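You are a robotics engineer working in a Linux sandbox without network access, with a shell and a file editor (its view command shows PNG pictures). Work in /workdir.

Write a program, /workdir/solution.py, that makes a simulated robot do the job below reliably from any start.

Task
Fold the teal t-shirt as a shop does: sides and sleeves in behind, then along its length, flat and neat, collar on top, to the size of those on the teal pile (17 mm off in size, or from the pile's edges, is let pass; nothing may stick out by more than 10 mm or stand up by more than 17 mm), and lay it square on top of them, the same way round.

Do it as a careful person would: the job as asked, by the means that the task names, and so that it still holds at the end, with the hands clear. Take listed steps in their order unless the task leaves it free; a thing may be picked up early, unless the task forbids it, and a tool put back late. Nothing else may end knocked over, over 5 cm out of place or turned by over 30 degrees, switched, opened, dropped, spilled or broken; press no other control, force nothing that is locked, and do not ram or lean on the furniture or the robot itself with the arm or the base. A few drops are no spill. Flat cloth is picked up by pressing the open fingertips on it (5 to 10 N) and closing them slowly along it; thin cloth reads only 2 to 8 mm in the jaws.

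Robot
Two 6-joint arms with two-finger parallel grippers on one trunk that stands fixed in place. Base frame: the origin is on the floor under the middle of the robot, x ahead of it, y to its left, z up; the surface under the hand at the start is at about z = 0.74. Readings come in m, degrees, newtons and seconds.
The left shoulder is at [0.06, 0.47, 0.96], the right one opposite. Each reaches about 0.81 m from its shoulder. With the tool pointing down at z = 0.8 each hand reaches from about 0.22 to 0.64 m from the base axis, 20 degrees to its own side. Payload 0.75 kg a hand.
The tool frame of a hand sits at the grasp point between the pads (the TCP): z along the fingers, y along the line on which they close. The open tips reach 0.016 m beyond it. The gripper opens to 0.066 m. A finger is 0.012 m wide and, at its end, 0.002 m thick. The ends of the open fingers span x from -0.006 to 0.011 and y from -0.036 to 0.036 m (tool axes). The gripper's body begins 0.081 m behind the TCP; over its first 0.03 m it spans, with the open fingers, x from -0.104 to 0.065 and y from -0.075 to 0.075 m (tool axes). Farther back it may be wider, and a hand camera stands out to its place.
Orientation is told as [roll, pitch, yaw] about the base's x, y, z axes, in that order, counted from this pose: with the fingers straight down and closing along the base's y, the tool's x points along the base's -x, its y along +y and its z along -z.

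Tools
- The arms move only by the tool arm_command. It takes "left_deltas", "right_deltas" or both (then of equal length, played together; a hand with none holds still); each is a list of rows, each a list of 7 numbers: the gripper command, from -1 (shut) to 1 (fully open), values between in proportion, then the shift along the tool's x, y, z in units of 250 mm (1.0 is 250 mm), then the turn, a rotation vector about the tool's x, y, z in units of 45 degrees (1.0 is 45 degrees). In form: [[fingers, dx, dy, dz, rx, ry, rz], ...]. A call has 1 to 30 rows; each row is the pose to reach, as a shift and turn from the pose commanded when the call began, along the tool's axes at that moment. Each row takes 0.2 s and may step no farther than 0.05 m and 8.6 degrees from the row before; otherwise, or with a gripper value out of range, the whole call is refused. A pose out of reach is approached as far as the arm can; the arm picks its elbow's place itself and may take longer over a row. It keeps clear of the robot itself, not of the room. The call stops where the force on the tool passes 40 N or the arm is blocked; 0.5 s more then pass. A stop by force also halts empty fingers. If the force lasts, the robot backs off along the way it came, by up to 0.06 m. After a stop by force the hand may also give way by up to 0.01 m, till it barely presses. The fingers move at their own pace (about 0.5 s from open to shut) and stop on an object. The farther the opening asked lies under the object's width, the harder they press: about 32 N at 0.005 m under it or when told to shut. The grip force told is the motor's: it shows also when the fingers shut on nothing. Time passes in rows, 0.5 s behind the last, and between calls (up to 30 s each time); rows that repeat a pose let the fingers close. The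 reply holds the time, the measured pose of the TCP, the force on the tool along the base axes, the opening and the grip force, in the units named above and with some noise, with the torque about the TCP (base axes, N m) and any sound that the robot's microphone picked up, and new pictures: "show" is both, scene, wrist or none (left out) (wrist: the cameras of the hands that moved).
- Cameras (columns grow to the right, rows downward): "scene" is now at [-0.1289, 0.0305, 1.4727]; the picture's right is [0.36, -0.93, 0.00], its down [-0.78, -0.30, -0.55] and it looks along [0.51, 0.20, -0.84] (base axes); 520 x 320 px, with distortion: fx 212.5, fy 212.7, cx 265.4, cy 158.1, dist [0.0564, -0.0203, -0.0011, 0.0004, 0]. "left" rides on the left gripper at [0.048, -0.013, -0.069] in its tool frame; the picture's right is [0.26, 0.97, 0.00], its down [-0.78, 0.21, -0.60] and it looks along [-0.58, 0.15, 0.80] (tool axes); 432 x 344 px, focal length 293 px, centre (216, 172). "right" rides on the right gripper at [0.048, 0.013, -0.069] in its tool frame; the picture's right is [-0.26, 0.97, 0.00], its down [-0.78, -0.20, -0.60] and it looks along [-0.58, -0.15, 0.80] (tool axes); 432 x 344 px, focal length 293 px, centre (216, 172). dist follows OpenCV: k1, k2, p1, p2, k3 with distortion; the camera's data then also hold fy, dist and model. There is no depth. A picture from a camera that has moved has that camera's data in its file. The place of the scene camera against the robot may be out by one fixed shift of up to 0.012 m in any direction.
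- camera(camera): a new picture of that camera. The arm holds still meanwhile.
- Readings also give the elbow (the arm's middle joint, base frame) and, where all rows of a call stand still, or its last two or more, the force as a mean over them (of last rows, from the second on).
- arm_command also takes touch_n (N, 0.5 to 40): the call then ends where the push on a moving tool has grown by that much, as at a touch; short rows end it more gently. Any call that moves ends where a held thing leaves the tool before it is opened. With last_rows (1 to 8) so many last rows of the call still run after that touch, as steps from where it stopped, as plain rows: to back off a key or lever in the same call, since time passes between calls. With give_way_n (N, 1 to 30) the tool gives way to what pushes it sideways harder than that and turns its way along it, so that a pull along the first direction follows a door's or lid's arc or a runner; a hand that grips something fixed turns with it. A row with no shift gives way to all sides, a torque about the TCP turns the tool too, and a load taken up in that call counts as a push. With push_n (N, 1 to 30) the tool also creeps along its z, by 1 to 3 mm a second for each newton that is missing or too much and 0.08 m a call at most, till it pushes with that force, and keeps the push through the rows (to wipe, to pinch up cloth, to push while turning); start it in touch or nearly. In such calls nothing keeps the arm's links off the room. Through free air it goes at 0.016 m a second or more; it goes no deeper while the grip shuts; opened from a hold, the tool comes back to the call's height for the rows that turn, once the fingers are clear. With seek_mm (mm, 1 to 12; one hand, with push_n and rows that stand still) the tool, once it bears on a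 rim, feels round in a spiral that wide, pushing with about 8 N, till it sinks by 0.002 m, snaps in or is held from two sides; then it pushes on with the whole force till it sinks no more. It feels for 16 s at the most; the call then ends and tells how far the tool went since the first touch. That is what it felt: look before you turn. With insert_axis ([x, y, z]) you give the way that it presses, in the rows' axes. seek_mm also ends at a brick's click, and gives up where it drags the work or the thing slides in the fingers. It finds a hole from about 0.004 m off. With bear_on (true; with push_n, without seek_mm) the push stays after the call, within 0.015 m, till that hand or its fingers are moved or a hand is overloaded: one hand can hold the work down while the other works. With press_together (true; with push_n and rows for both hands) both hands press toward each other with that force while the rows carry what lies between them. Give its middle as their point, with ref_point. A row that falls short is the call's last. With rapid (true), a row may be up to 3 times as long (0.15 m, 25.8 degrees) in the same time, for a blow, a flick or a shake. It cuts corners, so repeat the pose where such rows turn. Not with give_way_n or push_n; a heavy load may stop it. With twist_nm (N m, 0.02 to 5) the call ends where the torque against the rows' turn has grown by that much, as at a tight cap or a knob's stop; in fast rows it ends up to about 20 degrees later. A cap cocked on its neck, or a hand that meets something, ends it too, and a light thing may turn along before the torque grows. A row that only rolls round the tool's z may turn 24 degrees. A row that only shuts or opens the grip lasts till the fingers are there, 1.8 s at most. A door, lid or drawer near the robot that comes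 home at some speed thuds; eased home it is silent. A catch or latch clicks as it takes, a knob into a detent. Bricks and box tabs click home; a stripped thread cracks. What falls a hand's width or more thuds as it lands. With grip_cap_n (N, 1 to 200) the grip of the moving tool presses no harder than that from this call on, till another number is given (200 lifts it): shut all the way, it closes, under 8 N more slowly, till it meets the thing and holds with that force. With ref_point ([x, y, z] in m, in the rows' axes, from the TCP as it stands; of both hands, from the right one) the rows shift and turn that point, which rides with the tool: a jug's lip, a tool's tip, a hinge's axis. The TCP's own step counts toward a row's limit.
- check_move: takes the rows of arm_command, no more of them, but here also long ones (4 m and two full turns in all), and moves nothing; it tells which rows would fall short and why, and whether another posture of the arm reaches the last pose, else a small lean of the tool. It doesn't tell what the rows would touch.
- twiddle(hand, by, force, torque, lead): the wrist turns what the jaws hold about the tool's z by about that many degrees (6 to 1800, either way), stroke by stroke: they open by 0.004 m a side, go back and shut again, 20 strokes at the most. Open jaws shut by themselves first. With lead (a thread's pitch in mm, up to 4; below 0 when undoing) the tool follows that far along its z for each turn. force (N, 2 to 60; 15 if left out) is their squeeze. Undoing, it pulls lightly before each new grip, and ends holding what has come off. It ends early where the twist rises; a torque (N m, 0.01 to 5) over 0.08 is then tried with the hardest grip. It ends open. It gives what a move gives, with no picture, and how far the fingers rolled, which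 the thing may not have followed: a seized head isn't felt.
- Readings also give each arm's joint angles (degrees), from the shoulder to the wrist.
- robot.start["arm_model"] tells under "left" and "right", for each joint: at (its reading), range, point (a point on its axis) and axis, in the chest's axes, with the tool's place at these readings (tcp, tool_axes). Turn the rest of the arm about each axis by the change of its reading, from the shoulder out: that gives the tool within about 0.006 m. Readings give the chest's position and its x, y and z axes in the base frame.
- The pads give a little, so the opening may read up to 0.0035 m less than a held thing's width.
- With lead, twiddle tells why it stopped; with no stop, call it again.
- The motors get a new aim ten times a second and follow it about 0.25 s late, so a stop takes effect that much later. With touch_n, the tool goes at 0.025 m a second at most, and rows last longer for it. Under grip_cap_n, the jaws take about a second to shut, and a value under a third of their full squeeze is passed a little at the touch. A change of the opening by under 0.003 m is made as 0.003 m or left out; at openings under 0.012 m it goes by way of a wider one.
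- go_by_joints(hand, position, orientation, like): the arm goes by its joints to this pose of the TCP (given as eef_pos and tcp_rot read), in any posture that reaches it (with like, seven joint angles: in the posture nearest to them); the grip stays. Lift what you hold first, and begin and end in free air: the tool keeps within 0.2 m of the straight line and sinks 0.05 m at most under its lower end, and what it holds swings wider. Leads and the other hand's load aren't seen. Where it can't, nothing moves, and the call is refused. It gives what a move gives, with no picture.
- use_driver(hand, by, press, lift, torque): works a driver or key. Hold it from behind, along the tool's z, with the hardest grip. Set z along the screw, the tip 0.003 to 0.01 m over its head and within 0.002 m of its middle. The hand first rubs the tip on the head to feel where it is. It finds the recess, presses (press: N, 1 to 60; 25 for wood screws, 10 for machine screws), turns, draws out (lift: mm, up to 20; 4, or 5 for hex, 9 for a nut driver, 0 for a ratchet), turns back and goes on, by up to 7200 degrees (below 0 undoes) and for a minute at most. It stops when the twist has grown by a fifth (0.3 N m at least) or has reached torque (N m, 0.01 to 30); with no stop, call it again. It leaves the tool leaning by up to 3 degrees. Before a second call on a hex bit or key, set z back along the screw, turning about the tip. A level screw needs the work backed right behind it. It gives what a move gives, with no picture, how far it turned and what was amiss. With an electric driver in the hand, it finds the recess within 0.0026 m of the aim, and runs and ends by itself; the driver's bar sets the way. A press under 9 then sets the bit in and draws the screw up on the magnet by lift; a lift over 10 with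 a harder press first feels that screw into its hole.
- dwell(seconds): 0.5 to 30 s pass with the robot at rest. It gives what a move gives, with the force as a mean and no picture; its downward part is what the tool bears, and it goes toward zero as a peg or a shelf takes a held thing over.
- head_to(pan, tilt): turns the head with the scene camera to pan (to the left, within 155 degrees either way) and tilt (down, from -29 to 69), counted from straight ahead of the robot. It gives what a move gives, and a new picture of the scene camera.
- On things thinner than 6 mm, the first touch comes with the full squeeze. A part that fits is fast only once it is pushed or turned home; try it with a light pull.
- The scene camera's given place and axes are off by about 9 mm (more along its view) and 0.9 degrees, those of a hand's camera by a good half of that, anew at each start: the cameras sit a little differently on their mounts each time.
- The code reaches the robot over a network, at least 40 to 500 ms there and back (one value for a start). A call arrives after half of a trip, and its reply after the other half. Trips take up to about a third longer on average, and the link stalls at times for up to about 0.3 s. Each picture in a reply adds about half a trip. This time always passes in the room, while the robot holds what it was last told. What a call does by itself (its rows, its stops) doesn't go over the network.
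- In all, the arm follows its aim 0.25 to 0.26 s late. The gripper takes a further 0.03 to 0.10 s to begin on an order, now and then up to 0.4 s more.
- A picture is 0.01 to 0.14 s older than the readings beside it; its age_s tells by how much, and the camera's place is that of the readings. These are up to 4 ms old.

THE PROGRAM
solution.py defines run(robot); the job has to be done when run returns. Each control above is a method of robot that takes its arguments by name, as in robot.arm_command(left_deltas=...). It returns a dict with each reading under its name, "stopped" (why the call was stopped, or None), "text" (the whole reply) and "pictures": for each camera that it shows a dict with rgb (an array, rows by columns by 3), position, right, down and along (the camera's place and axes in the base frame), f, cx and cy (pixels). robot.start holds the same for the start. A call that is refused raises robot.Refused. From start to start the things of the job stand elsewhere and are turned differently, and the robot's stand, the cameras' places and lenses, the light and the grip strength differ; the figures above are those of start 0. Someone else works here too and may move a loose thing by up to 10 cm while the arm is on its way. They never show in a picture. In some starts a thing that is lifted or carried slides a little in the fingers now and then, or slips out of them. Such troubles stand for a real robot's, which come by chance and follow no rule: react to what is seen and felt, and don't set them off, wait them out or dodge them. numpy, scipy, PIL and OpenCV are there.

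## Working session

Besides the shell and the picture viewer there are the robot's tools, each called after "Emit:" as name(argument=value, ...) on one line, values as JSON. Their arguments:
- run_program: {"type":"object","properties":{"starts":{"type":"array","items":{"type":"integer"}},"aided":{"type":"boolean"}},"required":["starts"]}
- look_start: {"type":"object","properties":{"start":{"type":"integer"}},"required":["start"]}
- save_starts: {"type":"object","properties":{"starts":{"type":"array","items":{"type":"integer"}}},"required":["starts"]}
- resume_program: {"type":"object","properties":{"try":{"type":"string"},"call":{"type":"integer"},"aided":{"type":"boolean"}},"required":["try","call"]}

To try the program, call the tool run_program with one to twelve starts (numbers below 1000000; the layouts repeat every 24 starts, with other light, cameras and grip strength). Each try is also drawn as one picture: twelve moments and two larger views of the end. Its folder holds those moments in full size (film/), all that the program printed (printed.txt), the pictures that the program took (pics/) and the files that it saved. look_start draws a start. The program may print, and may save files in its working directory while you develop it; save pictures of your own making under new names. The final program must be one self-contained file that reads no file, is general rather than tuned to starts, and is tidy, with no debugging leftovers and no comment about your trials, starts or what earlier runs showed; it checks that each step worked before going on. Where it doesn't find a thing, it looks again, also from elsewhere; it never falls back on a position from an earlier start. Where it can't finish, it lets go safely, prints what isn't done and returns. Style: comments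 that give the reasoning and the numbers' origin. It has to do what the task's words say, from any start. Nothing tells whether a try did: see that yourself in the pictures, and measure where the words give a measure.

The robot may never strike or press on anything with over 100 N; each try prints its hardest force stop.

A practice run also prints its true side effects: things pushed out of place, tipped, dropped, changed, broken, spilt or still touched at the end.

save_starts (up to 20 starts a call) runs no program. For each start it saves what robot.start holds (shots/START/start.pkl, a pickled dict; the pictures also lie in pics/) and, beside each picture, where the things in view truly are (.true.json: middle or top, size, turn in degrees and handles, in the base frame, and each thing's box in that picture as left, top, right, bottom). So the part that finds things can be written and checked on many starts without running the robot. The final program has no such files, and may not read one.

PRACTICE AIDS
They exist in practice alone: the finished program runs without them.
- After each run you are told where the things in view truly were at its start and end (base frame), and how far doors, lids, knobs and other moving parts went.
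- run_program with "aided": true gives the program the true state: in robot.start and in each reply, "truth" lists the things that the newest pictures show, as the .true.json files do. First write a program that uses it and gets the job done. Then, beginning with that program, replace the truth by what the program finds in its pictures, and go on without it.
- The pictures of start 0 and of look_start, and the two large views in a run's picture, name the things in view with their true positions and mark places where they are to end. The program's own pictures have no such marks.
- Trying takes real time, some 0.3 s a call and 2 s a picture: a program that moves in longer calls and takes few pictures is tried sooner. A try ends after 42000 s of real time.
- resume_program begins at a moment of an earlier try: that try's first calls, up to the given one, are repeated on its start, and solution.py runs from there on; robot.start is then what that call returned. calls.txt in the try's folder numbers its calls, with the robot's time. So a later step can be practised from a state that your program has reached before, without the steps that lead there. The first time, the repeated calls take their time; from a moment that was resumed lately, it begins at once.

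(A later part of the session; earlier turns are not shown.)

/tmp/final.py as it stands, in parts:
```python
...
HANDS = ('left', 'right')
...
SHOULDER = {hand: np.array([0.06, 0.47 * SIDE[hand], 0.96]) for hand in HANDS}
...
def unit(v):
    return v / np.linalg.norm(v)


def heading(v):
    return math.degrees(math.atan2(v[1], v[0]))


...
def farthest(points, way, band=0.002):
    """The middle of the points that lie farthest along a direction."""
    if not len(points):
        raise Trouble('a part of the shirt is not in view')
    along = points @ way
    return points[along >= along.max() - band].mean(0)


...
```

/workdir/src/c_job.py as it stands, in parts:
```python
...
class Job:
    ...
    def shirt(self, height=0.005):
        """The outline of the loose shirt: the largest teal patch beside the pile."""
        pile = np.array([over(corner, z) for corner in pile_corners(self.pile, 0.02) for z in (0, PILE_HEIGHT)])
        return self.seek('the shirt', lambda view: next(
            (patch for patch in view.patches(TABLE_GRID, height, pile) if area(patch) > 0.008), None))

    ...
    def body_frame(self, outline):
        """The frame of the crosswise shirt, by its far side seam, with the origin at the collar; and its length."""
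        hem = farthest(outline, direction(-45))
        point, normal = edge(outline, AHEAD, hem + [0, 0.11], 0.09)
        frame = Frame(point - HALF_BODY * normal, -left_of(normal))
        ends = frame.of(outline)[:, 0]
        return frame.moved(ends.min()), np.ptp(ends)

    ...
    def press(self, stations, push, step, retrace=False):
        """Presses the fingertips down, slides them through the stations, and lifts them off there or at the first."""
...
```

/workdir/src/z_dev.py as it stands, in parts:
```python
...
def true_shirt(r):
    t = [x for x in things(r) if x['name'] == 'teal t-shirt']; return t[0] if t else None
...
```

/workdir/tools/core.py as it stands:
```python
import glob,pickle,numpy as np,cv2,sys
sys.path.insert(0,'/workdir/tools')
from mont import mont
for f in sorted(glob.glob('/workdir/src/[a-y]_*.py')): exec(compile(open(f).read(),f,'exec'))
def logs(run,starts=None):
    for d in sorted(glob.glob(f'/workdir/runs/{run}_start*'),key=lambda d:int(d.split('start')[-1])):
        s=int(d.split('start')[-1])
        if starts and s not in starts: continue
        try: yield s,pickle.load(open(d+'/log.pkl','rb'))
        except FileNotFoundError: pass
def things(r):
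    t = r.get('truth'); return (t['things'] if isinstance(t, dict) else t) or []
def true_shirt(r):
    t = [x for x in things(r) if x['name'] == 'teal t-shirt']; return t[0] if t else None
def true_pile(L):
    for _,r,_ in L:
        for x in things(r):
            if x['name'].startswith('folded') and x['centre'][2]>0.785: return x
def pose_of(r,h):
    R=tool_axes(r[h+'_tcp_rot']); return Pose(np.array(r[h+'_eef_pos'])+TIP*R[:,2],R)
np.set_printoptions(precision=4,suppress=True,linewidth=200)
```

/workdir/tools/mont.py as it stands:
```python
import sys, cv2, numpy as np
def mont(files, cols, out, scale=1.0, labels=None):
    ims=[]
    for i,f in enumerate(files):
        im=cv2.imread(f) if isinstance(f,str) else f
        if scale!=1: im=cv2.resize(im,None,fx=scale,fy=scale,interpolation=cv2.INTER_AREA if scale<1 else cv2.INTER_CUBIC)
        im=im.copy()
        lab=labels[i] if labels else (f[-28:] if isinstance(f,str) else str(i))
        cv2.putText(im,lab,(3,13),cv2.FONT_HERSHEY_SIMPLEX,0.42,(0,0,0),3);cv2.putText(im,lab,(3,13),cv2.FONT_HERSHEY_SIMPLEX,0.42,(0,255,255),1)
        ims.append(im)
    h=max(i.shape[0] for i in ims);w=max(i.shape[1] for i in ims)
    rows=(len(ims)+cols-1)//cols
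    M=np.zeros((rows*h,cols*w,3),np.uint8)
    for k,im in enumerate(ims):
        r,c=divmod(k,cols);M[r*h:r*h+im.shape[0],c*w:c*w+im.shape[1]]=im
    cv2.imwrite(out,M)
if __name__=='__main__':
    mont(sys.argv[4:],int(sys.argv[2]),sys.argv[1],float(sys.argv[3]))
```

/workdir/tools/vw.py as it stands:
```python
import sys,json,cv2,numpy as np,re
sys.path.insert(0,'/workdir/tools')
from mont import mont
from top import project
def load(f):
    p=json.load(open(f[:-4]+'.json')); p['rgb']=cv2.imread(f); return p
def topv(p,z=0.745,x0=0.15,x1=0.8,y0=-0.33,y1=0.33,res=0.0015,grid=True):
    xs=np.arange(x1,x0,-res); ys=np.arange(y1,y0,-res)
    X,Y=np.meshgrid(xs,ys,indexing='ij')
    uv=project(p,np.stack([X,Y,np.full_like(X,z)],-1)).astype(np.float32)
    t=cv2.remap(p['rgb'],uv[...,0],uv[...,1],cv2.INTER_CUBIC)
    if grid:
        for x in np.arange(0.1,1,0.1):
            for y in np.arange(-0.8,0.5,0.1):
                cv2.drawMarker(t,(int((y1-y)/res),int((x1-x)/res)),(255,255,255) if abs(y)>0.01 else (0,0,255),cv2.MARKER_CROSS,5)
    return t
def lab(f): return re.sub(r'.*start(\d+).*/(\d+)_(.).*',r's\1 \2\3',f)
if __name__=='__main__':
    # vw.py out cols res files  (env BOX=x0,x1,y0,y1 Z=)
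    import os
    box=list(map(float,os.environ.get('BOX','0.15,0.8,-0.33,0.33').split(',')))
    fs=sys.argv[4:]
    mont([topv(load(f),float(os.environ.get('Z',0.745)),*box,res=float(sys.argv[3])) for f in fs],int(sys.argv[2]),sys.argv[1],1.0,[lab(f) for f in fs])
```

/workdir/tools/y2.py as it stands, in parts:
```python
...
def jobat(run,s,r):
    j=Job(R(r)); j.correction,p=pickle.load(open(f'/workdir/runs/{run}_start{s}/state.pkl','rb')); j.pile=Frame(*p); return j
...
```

View /tmp/a.png

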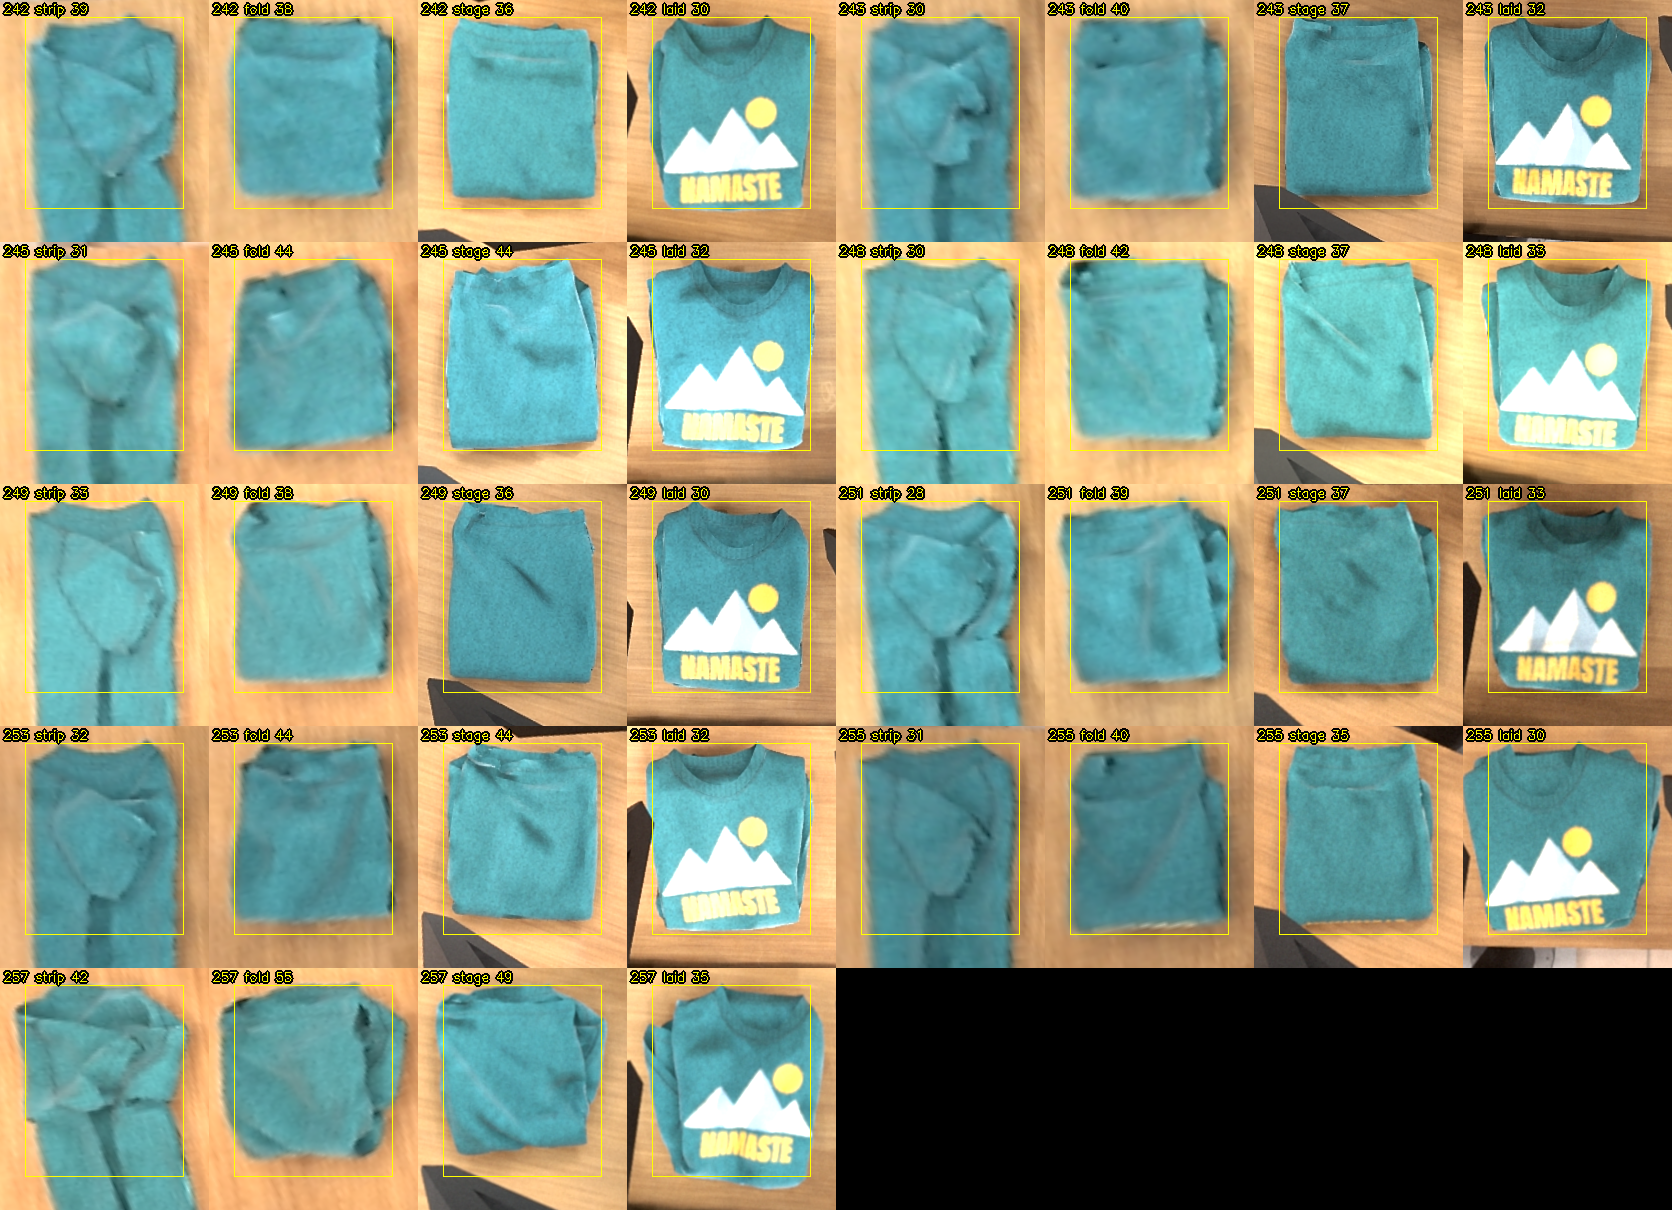

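```bash
cd /workdir && awk '/half_folded -> True/{f=1} f' runs/088_start257/log.txt | awk '/fold_length/{exit} {print}' | cut -c1-230; cat tools/y4.py; BOX=0.18,0.72,-0.2,0.42 python3 tools/pics.py /tmp/a.png 6 1.0 088 'top:smooth.*stand_back,top:fold_far_side' 257
```

```text
  > half_folded -> True
  > folded -> F(0.506,-0.574,5.2)
[45] attempt.fold_far_side.pinch_far_side.pinch both t=114.6 real=2299  
     left tip [0.6136, 0.2311, 0.7714] [-4.8, -14.5, -71.2] err [-4, 15, -11] F [-3.3, 0.9, 1.0] gap 0.0658  
     right tip [0.518, -0.0888, 0.777] [-2.9, 7.2, -93.4] err [-7, 0, -5] F [-2.5, -2.8, 0.5] gap 0.0655  
     shirt [[0.533, -0.11, 0.742], [0.346, -0.09, 0.759], [0.4, 0.233, 0.745], [0.613, 0.217, 0.742]] [0.382, 0.317, 0.742] 0.782
  > corner_close_up left [0.6236, 0.218] -> [0.6253 0.2056]
  > corner_close_up right [0.5312, -0.1036] -> [ 0.5288 -0.1105]
[46] attempt.fold_far_side.pinch_far_side.pinch both t=116.0 real=2309  
     left tip [0.6197, 0.2064, 0.7614] [-4.3, -22.5, -71.2] err [-3, 12, -12] F [1.0, -0.2, 0.3] gap 0.0338  
     right tip [0.5226, -0.0897, 0.7672] [-2.1, 7.8, -93.8] err [-7, 8, -1] F [1.3, 0.0, 0.7] gap 0.0395  
     shirt [[0.533, -0.11, 0.742], [0.346, -0.09, 0.759], [0.4, 0.233, 0.745], [0.613, 0.217, 0.742]] [0.382, 0.317, 0.742] 0.782
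[47] attempt.fold_far_side.pinch_far_side.pinch both t=116.9 real=2323  
     left tip [0.6188, 0.2065, 0.7548] [-4.1, -22.8, -71.4] err [-3, 11, -7] F [-0.1, -0.4, 1.3] gap 0.0338  
     right tip [0.5206, -0.0979, 0.7481] [-2.4, 5.6, -93.1] err [-8, 6, -4] F [-2.8, -2.0, 0.5] gap 0.0395  
     shirt [[0.533, -0.11, 0.742], [0.346, -0.09, 0.759], [0.4, 0.233, 0.745], [0.613, 0.217, 0.742]] [0.382, 0.317, 0.742] 0.782
[48] attempt.fold_far_side.pinch_far_side.pinch! both t=120.3 real=2415  
     left tip [0.6213, 0.2029, 0.747] [-4.1, -23.6, -71.3] err [0, 6, -15] F [-4.8, 2.3, 6.5] gap 0.0022  
     right tip [0.5237, -0.0945, 0.7423] [-2.2, 6.3, -93.4] err [-5, 9, -10] F [-3.1, -1.2, 6.2] gap 0.0025  
     shirt [[0.524, -0.104, 0.752], [0.369, -0.094, 0.759], [0.406, 0.229, 0.745], [0.615, 0.213, 0.742]] [0.386, 0.309, 0.744] 0.781
[49] attempt.fold_far_side.carry both t=123.1 real=2489  
     left tip [0.3971, 0.2115, 0.8061] [6.7, 1.8, -94.9] err [-2, 1, -14] F [1.8, -1.1, -1.0] gap 0.0022  
     right tip [0.4118, -0.0889, 0.7822] [7.0, -1.8, -86.0] err [-1, -5, -16] F [2.4, 2.9, -0.3] gap 0.0025  
     shirt [[0.411, -0.096, 0.794], [0.366, -0.094, 0.759], [0.408, 0.227, 0.745], [0.4, 0.223, 0.81]] [0.386, 0.307, 0.742] 0.817
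[50] attempt.fold_far_side.carry both t=124.4 real=2524  
     left tip [0.3559, 0.2117, 0.7668] [11.6, 2.1, -95.6] err [0, 1, -8] F [1.4, -0.7, 0.2] gap 0.0022  
     right tip [0.4039, -0.0833, 0.7591] [15.2, -3.2, -82.7] err [0, -5, -10] F [0.6, 1.5, -0.5] gap 0.0025  
     shirt [[0.402, -0.089, 0.772], [0.366, -0.094, 0.759], [0.407, 0.228, 0.745], [0.358, 0.222, 0.771]] [0.386, 0.308, 0.742] 0.785
[51] attempt.fold_far_side.carry both t=125.3 real=2553  
     left tip [0.3344, 0.2147, 0.7572] [11.3, 2.4, -95.7] err [0, 4, -12] F [0.7, -1.5, -1.0] gap 0.0022  
     right tip [0.3832, -0.0834, 0.7503] [15.1, -3.6, -82.5] err [-1, -7, -14] F [1.2, 2.0, -0.6] gap 0.0025  
     shirt [[0.38, -0.089, 0.763], [0.352, -0.09, 0.759], [0.395, 0.231, 0.745], [0.337, 0.225, 0.762]] [0.38, 0.307, 0.742] 0.781
[52] attempt.fold_far_side.let_go.stand_back both t=130.1 real=2602  
     left tip [0.2976, 0.4479, 1.1085] [0.1, -24.1, -20.7] err [-2, -2, -12] F [0.4, -0.6, -1.2] gap 0.066  
     right tip [0.2979, -0.4507, 1.1102] [0.6, -24.2, 19.3] err [-2, -1, -10] F [0.6, 0.4, -0.6] gap 0.066  
     shirt [[0.36, -0.086, 0.761], [0.334, -0.084, 0.757], [0.394, 0.232, 0.745], [0.329, 0.227, 0.768]] [0.38, 0.307, 0.742] 0.782
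[53] attempt.g.look_down right t=133.5 real=2605  ['right hand out of reach, approached as far as the arm can: row 13 (row 13: the arm is stretched; short by 0.02 m and 3.0 degrees)']
     right tip [0.3672, 0.1093, 1.0316] [11.9, 32.3, -68.8] err [-3, -22, -11] F [-0.6, -2.0, -0.7] gap 0.066 !!slack -0.019 
     shirt [[0.36, -0.086, 0.761], [0.334, -0.084, 0.757], [0.394, 0.232, 0.745], [0.329, 0.227, 0.768]] [0.38, 0.307, 0.742] 0.782
[54] attempt.g.look_down right t=134.5 real=2606  
     right tip [0.3737, 0.1315, 1.0282] [16.8, 40.0, -68.6] err [4, 0, -14] F [4.6, 3.9, 1.9] gap 0.066  
     shirt [[0.36, -0.086, 0.761], [0.334, -0.084, 0.757], [0.394, 0.232, 0.745], [0.329, 0.227, 0.768]] [0.38, 0.307, 0.742] 0.782
[55] attempt.g.stand_back both t=138.0 real=2609  
     left tip [0.2975, 0.4479, 1.1102] [0.1, -24.4, -20.5] err [-2, -2, -10] F [-0.2, 0.0, -1.2] gap 0.066  
     right tip [0.2989, -0.4488, 1.1169] [1.6, -25.1, 19.4] err [-1, 1, -3] F [1.4, 1.0, 1.5] gap 0.066  
     shirt [[0.36, -0.086, 0.761], [0.334, -0.084, 0.757], [0.394, 0.232, 0.745], [0.329, 0.227, 0.768]] [0.38, 0.307, 0.742] 0.782
  > folded -> F(0.506,-0.574,5.3)
  > rectangle -> F(0.388,0.106,-95.9) 0.4263 0.1634
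exec(open('tools/y2.py').read().split("if __name__")[0])
mm=lambda v:np.round(1000*np.asarray(v)).astype(int)
ims=[];labs=[]
for run in sys.argv[1].split(','):
  for s,L in logs(run):
    for i,(t,r,_) in enumerate(L):
        if 'smooth.press.stand_back' in t and 'scene' in (r.get('pictures') or {}):
            j=jobat(run,s,r)
            try: o=j.shirt(); f,l=j.body_frame(o)
            except Trouble as e: print(run,s,i,e); continue
            cuff=f.of(farthest(o,unit(f.across-0.35*f.along)))
            pl=np.array([0.01,0.02,0.03,0.04,0.05,0.06,0.1,0.2,0.3,0.4])
            print(run,s,i,j.half_folded(),'len',mm(l),'cuff',mm(cuff),'near',mm(f.rim(o,-1,pl)),'far',mm(f.rim(o,1,pl[:6])),'tipacross',mm(f.of(farthest(o,-f.along))[1]))
            u,v=np.meshgrid(np.arange(0.28,-0.14,-0.0015),np.arange(-0.03,0.47,0.0015),indexing='ij'); G=f.origin+v[...,None]*f.along+u[...,None]*f.across
            ims.append(np.ascontiguousarray(np.clip(j.view('scene').colours(G,0.005)*1.3,0,255).astype(np.uint8)[...,::-1])); labs.append(f'{run} {s} {i}')
mont(ims,5,'/tmp/a.png',1.0,labs)
```

View /tmp/a.png

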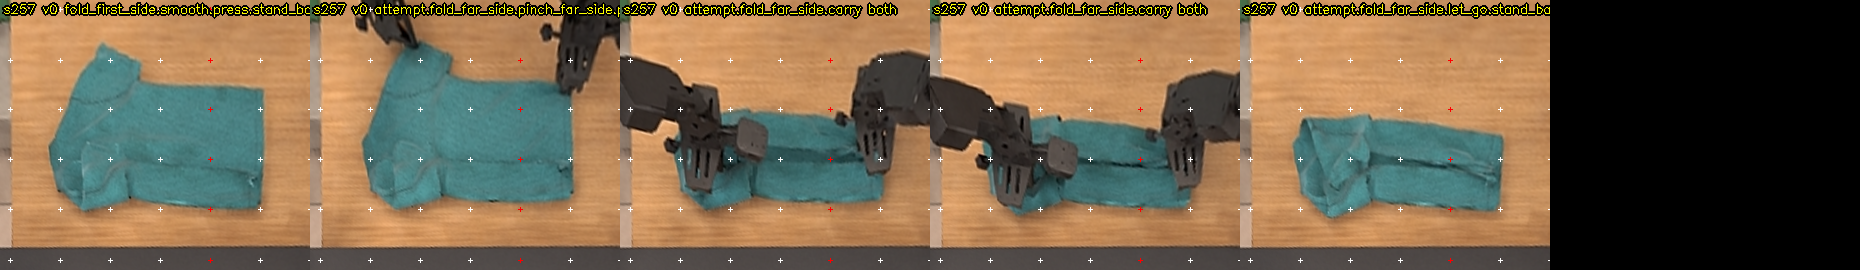

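```bash
cd /workdir && python3 tools/y4.py 088; cat tools/y2.py | head -30
```

```text
088 242 29 True len 437 cuff [113 247] near [61 80 90 92 92 91 88 67 76 74] far [ 71  96 118 147 169 191] tipacross 4
088 243 29 True len 441 cuff [115 248] near [68 79 81 84 84 83 83 75 80 81] far [ 78 106 125 143 160 184] tipacross 14
088 245 29 True len 440 cuff [115 249] near [60 64 65 67 70 72 74 73 78 80] far [ 91 114 132 153 171 190] tipacross 18
088 248 29 True len 446 cuff [100 246] near [64 78 82 82 82 85 79 75 76 76] far [ 92 112 132 154 180 197] tipacross 51
088 249 29 True len 446 cuff [107 249] near [61 67 72 74 76 78 81 75 77 75] far [ 83 103 126 150 172 194] tipacross 22
088 251 29 True len 440 cuff [104 253] near [59 73 81 84 86 86 85 66 78 75] far [ 89 109 133 156 176 192] tipacross 50
088 252 29 True len 437 cuff [111 245] near [53 61 66 68 70 72 75 76 75 75] far [ 81 107 130 154 172 192] tipacross 10
088 253 29 True len 444 cuff [109 240] near [66 71 73 76 78 81 84 73 72 73] far [ 84 108 127 151 170 186] tipacross 49
088 254 29 True len 453 cuff [115 241] near [55 71 83 93 95 95 96 92 88 86] far [ 69  91 115 133 159 178] tipacross 53
088 255 29 True len 439 cuff [128 245] near [56 68 78 78 79 81 79 74 75 71] far [ 80  98 123 139 153 174] tipacross -30
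088 256 29 True len 443 cuff [117 244] near [64 70 74 79 81 81 84 75 86 87] far [ 80 102 122 142 161 179] tipacross 50
088 257 44 True len 433 cuff [ 98 237] near [42 56 61 73 81 90 89 73 79 79] far [ 68  90 119 149 174 188] tipacross 20
exec(open('tools/core.py').read())
class R:
    def __init__(s,r): s.start=r
def jobat(run,s,r):
    j=Job(R(r)); j.correction,p=pickle.load(open(f'/workdir/runs/{run}_start{s}/state.pkl','rb')); j.pile=Frame(*p); return j
if __name__=='__main__':
 for run in sys.argv[1].split(','):
  for s,L in logs(run):
    k=[i for i,(t,r,_) in enumerate(L) if 'fold_far_side' in t]
    if not k: continue
    pin=[i for i in k if 'pinch!' in L[i][0]][-1]; car=[i for i in k if 'carry' in L[i][0]][-1]; end=k[-1]
    j=jobat(run,s,L[pin][1]); _,f=j.near_fold_frame(); tips={h:f.of(j.arms.tip(h)) for h in HANDS}
    T=true_shirt(L[pin][1]); oc=np.array(T['own_corners'])
    far=lambda a:a[np.argmax(a[:,0])]
    tc,th=f.of(far(oc[2:])),f.of(far(oc[:2]))
    out=[]
    for i in (car,end):
        o=jobat(run,s,L[i][1]).shirt(0.008); pl=np.array([-0.12,-0.06,0,0.06,0.12,0.18])
        a,c=f.of(o).T
        W=[np.ptp(c[np.abs(a-p)<0.005]) if (np.abs(a-p)<0.005).any() else 0 for p in pl]; N=np.min(c[np.abs(a)<0.005])
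        out.append((np.round(1000*np.array(W)).astype(int).tolist(),round(1000*N)))
    j2=jobat(run,s,L[car][1]); oc2=np.array(true_shirt(L[car][1])['own_corners']); ic=2+np.argmax(oc[2:,0]); ih=np.argmax(oc[:2,0])
    oc3=np.array(true_shirt(L[end][1])['own_corners'])
    mm=lambda v:round(1000*v)
    print(run,s,*out,'| tip/true at pinch',mm(tips['left'][1]),mm(tc[1]),mm(tips['right'][1]),mm(th[1]),'| at end',mm(f.of(j2.arms.tip('left'))[1]),mm(f.of(oc2[ic])[1]),mm(f.of(oc3[ic])[1]),'/',mm(f.of(j2.arms.tip('right'))[1]),mm(f.of(oc2[ih])[1]),mm(f.of(oc3[ih])[1]))
```

View /tmp/a.png

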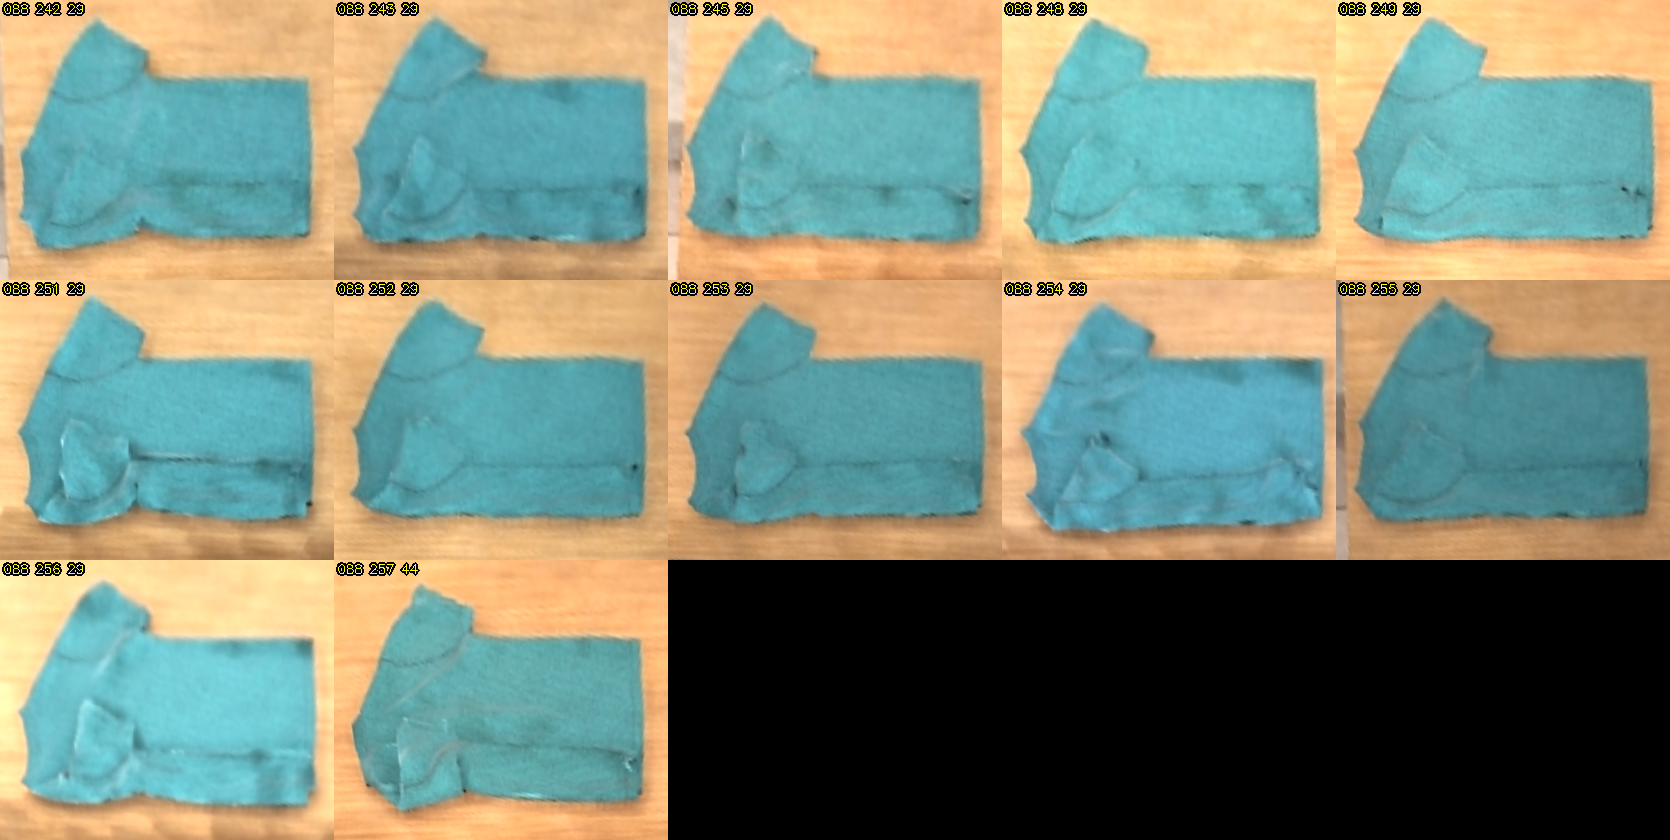

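```bash
cd /workdir && cat > tools/b1.py <<'EOF'
exec(open('tools/y2.py').read().split("if __name__")[0])
import re
mm=lambda v:np.round(1000*np.asarray(v)).astype(int).tolist()
for run in sys.argv[1].split(','):
  for s,L in logs(run):
    sm=[i for i,(t,r,_) in enumerate(L) if 'smooth.press.stand_back' in t and 'scene' in (r.get('pictures') or {})]
    if not sm: continue
    r=L[sm[-1]][1]; j=jobat(run,s,r); o=j.shirt(); f,l=j.body_frame(o)
    cuff=farthest(o,unit(f.across-0.35*f.along)); hem=farthest(o,unit(f.across+f.along))
    oc=np.array(true_shirt(r)['own_corners']); tc=oc[2+np.argmax(oc[2:,0])][:2]
    p1=[i for i,(t,r,_) in enumerate(L) if 'fold_far_side' in t and 'pinch!' in t]
    p2=[i for i,(t,r,_) in enumerate(L) if 'fold_length' in t and 'pinch!' in t]
    a2=[i for i,(t,r,_) in enumerate(L) if 'fold_length' in t and 'pinch' in t]
    txt=f"{run} {s} body {mm(f.origin)} {heading(f.along):.1f} cuff {mm(cuff)} true {mm(tc)} r {mm(np.linalg.norm(cuff-SHOULDER['left'][:2]))} hem {mm(hem)} r {mm(np.linalg.norm(hem-SHOULDER['right'][:2]))} tries {len(p1)}"
    if p1: txt+=f" gaps {mm([L[p1[0]][1][h+'_finger_gap']*10 for h in HANDS])}"
    if a2:
        c=L[a2[0]][2]; txt+=f" | Lcorner {mm(c['left'][0][:2])} Rcorner {mm(c['right'][0][:2])} tries {len(p2)} body {sum('body' in L[i][1]['text'] for i,(t,_,_) in enumerate(L) if 'fold_length' in t)}"
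    print(txt)
EOF
python3 tools/b1.py 085,086,087,088; python3 tools/pics.py /tmp/a.png 6 0.75 088 'l:fold_far_side.*pinch' 252
```

```text
086 200 body [387, 349] -92.2 cuff [616, 250] true [597, 241] r 598 hem [538, -65] r 626 tries 1 gaps [22, 19] | Lcorner [312, -79] Rcorner [431, -62] tries 1 body 0
086 201 body [381, 341] -90.7 cuff [629, 228] true [612, 222] r 618 hem [532, -99] r 601 tries 1 gaps [23, 29] | Lcorner [328, -88] Rcorner [437, -91] tries 1 body 0
086 202 body [381, 339] -90.9 cuff [613, 203] true [582, 197] r 614 hem [535, -98] r 604 tries 1 gaps [28, 28] | Lcorner [295, -84] Rcorner [419, -91] tries 1 body 0
086 203 body [373, 334] -89.8 cuff [624, 231] true [617, 233] r 612 hem [533, -100] r 600 tries 1 gaps [21, 24] | Lcorner [338, -95] Rcorner [458, -86] tries 1 body 0
086 204 body [371, 334] -89.9 cuff [615, 214] true [620, 219] r 611 hem [534, -96] r 604 tries 1 gaps [20, 31] | Lcorner [326, -85] Rcorner [444, -82] tries 1 body 0
086 205 body [362, 333] -88.6 cuff [612, 217] true [588, 216] r 607 hem [533, -96] r 602 tries 1 gaps [22, 28] | Lcorner [331, -92] Rcorner [460, -87] tries 1 body 0
086 206 body [376, 347] -90.7 cuff [606, 236] true [588, 219] r 594 hem [529, -90] r 603 tries 1 gaps [23, 27] | Lcorner [309, -87] Rcorner [426, -86] tries 2 body 0
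086 207 body [379, 332] -91.9 cuff [596, 194] true [577, 189] r 603 hem [529, -83] r 608 tries 0
086 208 body [380, 338] -90.4 cuff [624, 218] true [619, 220] r 617 hem [534, -99] r 602 tries 1 gaps [24, 31] | Lcorner [323, -84] Rcorner [444, -89] tries 1 body 0
086 209 body [373, 334] -89.9 cuff [621, 231] true [615, 232] r 610 hem [534, -97] r 603 tries 1 gaps [21, 25] | Lcorner [338, -92] Rcorner [457, -88] tries 1 body 0
086 210 body [380, 335] -90.8 cuff [623, 214] true [615, 216] r 618 hem [529, -102] r 596 tries 1 gaps [22, 25] | Lcorner [356, -84] Rcorner [479, -92] tries 1 body 0
086 211 body [366, 331] -88.5 cuff [614, 229] true [611, 232] r 604 hem [536, -96] r 605 tries 1 gaps [38, 24] | Lcorner [330, -95] Rcorner [459, -86] tries 1 body 0
087 216 body [344, 328] -86.2 cuff [605, 236] true [598, 244] r 593 hem [532, -88] r 607 tries 1 gaps [20, 24] | Lcorner [320, -93] Rcorner [453, -85] tries 1 body 0
087 217 body [364, 337] -89.3 cuff [614, 229] true [608, 236] r 604 hem [530, -92] r 603 tries 1 gaps [22, 29] | Lcorner [327, -85] Rcorner [443, -84] tries 1 body 0
087 218 body [380, 340] -91.8 cuff [613, 223] true [602, 212] r 605 hem [526, -100] r 595 tries 1 gaps [18, 63] | Lcorner [322, -89] Rcorner [441, -88] tries 3 body 0
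087 219 body [354, 326] -87.6 cuff [605, 235] true [608, 240] r 593 hem [526, -89] r 601 tries 1 gaps [22, 26] | Lcorner [341, -92] Rcorner [451, -82] tries 1 body 0
087 224 body [370, 335] -89.3 cuff [617, 221] true [588, 215] r 610 hem [533, -91] r 606 tries 1 gaps [34, 23] | Lcorner [335, -92] Rcorner [458, -85] tries 1 body 0
087 225 body [391, 340] -92.7 cuff [629, 221] true [618, 220] r 621 hem [531, -104] r 596 tries 1 gaps [20, 25] | Lcorner [316, -91] Rcorner [437, -98] tries 1 body 0
087 227 body [360, 328] -88.3 cuff [613, 230] true [612, 237] r 602 hem [532, -92] r 605 tries 1 gaps [22, 25] | Lcorner [344, -98] Rcorner [464, -87] tries 1 body 0
087 228 body [375, 333] -90.9 cuff [616, 222] true [621, 230] r 608 hem [530, -97] r 600 tries 1 gaps [17, 23] | Lcorner [324, -89] Rcorner [436, -86] tries 1 body 0
087 230 body [372, 340] -90.1 cuff [626, 238] true [611, 237] r 611 hem [530, -94] r 602 tries 1 gaps [25, 30] | Lcorner [319, -88] Rcorner [432, -86] tries 3 body 0
087 231 body [364, 329] -88.6 cuff [614, 225] true [617, 232] r 605 hem [532, -93] r 604 tries 3 gaps [0, 18] | Lcorner [312, -89] Rcorner [432, -85] tries 1 body 0
087 234 body [372, 334] -89.7 cuff [618, 231] true [614, 235] r 607 hem [534, -97] r 603 tries 1 gaps [19, 25] | Lcorner [344, -96] Rcorner [467, -87] tries 1 body 0
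087 235 body [358, 326] -88.2 cuff [608, 233] true [606, 242] r 597 hem [530, -92] r 603 tries 1 gaps [21, 30] | Lcorner [338, -93] Rcorner [452, -81] tries 1 body 0
088 242 body [389, 328] -92.3 cuff [632, 206] true [622, 209] r 630 hem [530, -105] r 595 tries 1 gaps [22, 26] | Lcorner [314, -84] Rcorner [441, -92] tries 1 body 0
088 243 body [363, 333] -87.2 cuff [617, 231] true [615, 231] r 606 hem [538, -91] r 610 tries 1 gaps [21, 26] | Lcorner [336, -91] Rcorner [455, -84] tries 1 body 0
088 245 body [359, 335] -87.2 cuff [614, 233] true [608, 233] r 602 hem [535, -89] r 609 tries 1 gaps [22, 22] | Lcorner [328, -89] Rcorner [433, -79] tries 1 body 0
088 248 body [370, 337] -89.1 cuff [618, 241] true [606, 237] r 603 hem [534, -95] r 604 tries 1 gaps [23, 25] | Lcorner [297, -77] Rcorner [420, -90] tries 1 body 0
088 249 body [371, 337] -88.9 cuff [622, 235] true [606, 233] r 609 hem [533, -97] r 602 tries 1 gaps [23, 23] | Lcorner [319, -91] Rcorner [443, -92] tries 1 body 0
088 251 body [367, 335] -89.1 cuff [622, 235] true [608, 239] r 609 hem [531, -95] r 602 tries 1 gaps [24, 24] | Lcorner [313, -83] Rcorner [444, -88] tries 1 body 0
088 252 body [367, 329] -89.2 cuff [614, 221] true [620, 229] r 607 hem [528, -98] r 598 tries 8 gaps [0, 58]
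088 253 body [355, 334] -87.3 cuff [601, 236] true [596, 237] r 589 hem [530, -95] r 601 tries 1 gaps [24, 24] | Lcorner [332, -91] Rcorner [448, -88] tries 1 body 0
088 254 body [384, 345] -91.1 cuff [623, 226] true [603, 219] r 613 hem [534, -106] r 598 tries 1 gaps [20, 26] | Lcorner [269, -79] Rcorner [397, -102] tries 0 body 2
088 255 body [385, 331] -91.9 cuff [625, 195] true [635, 201] r 629 hem [531, -104] r 597 tries 1 gaps [19, 26] | Lcorner [332, -91] Rcorner [442, -93] tries 1 body 0
088 256 body [365, 339] -88.3 cuff [613, 229] true [604, 225] r 603 hem [536, -90] r 609 tries 1 gaps [23, 29] | Lcorner [286, -81] Rcorner [415, -92] tries 0 body 2
088 257 body [391, 325] -92.2 cuff [624, 218] true [613, 217] r 617 hem [531, -104] r 597 tries 1 gaps [22, 25] | Lcorner [304, -82] Rcorner [429, -92] tries 1 body 0
```

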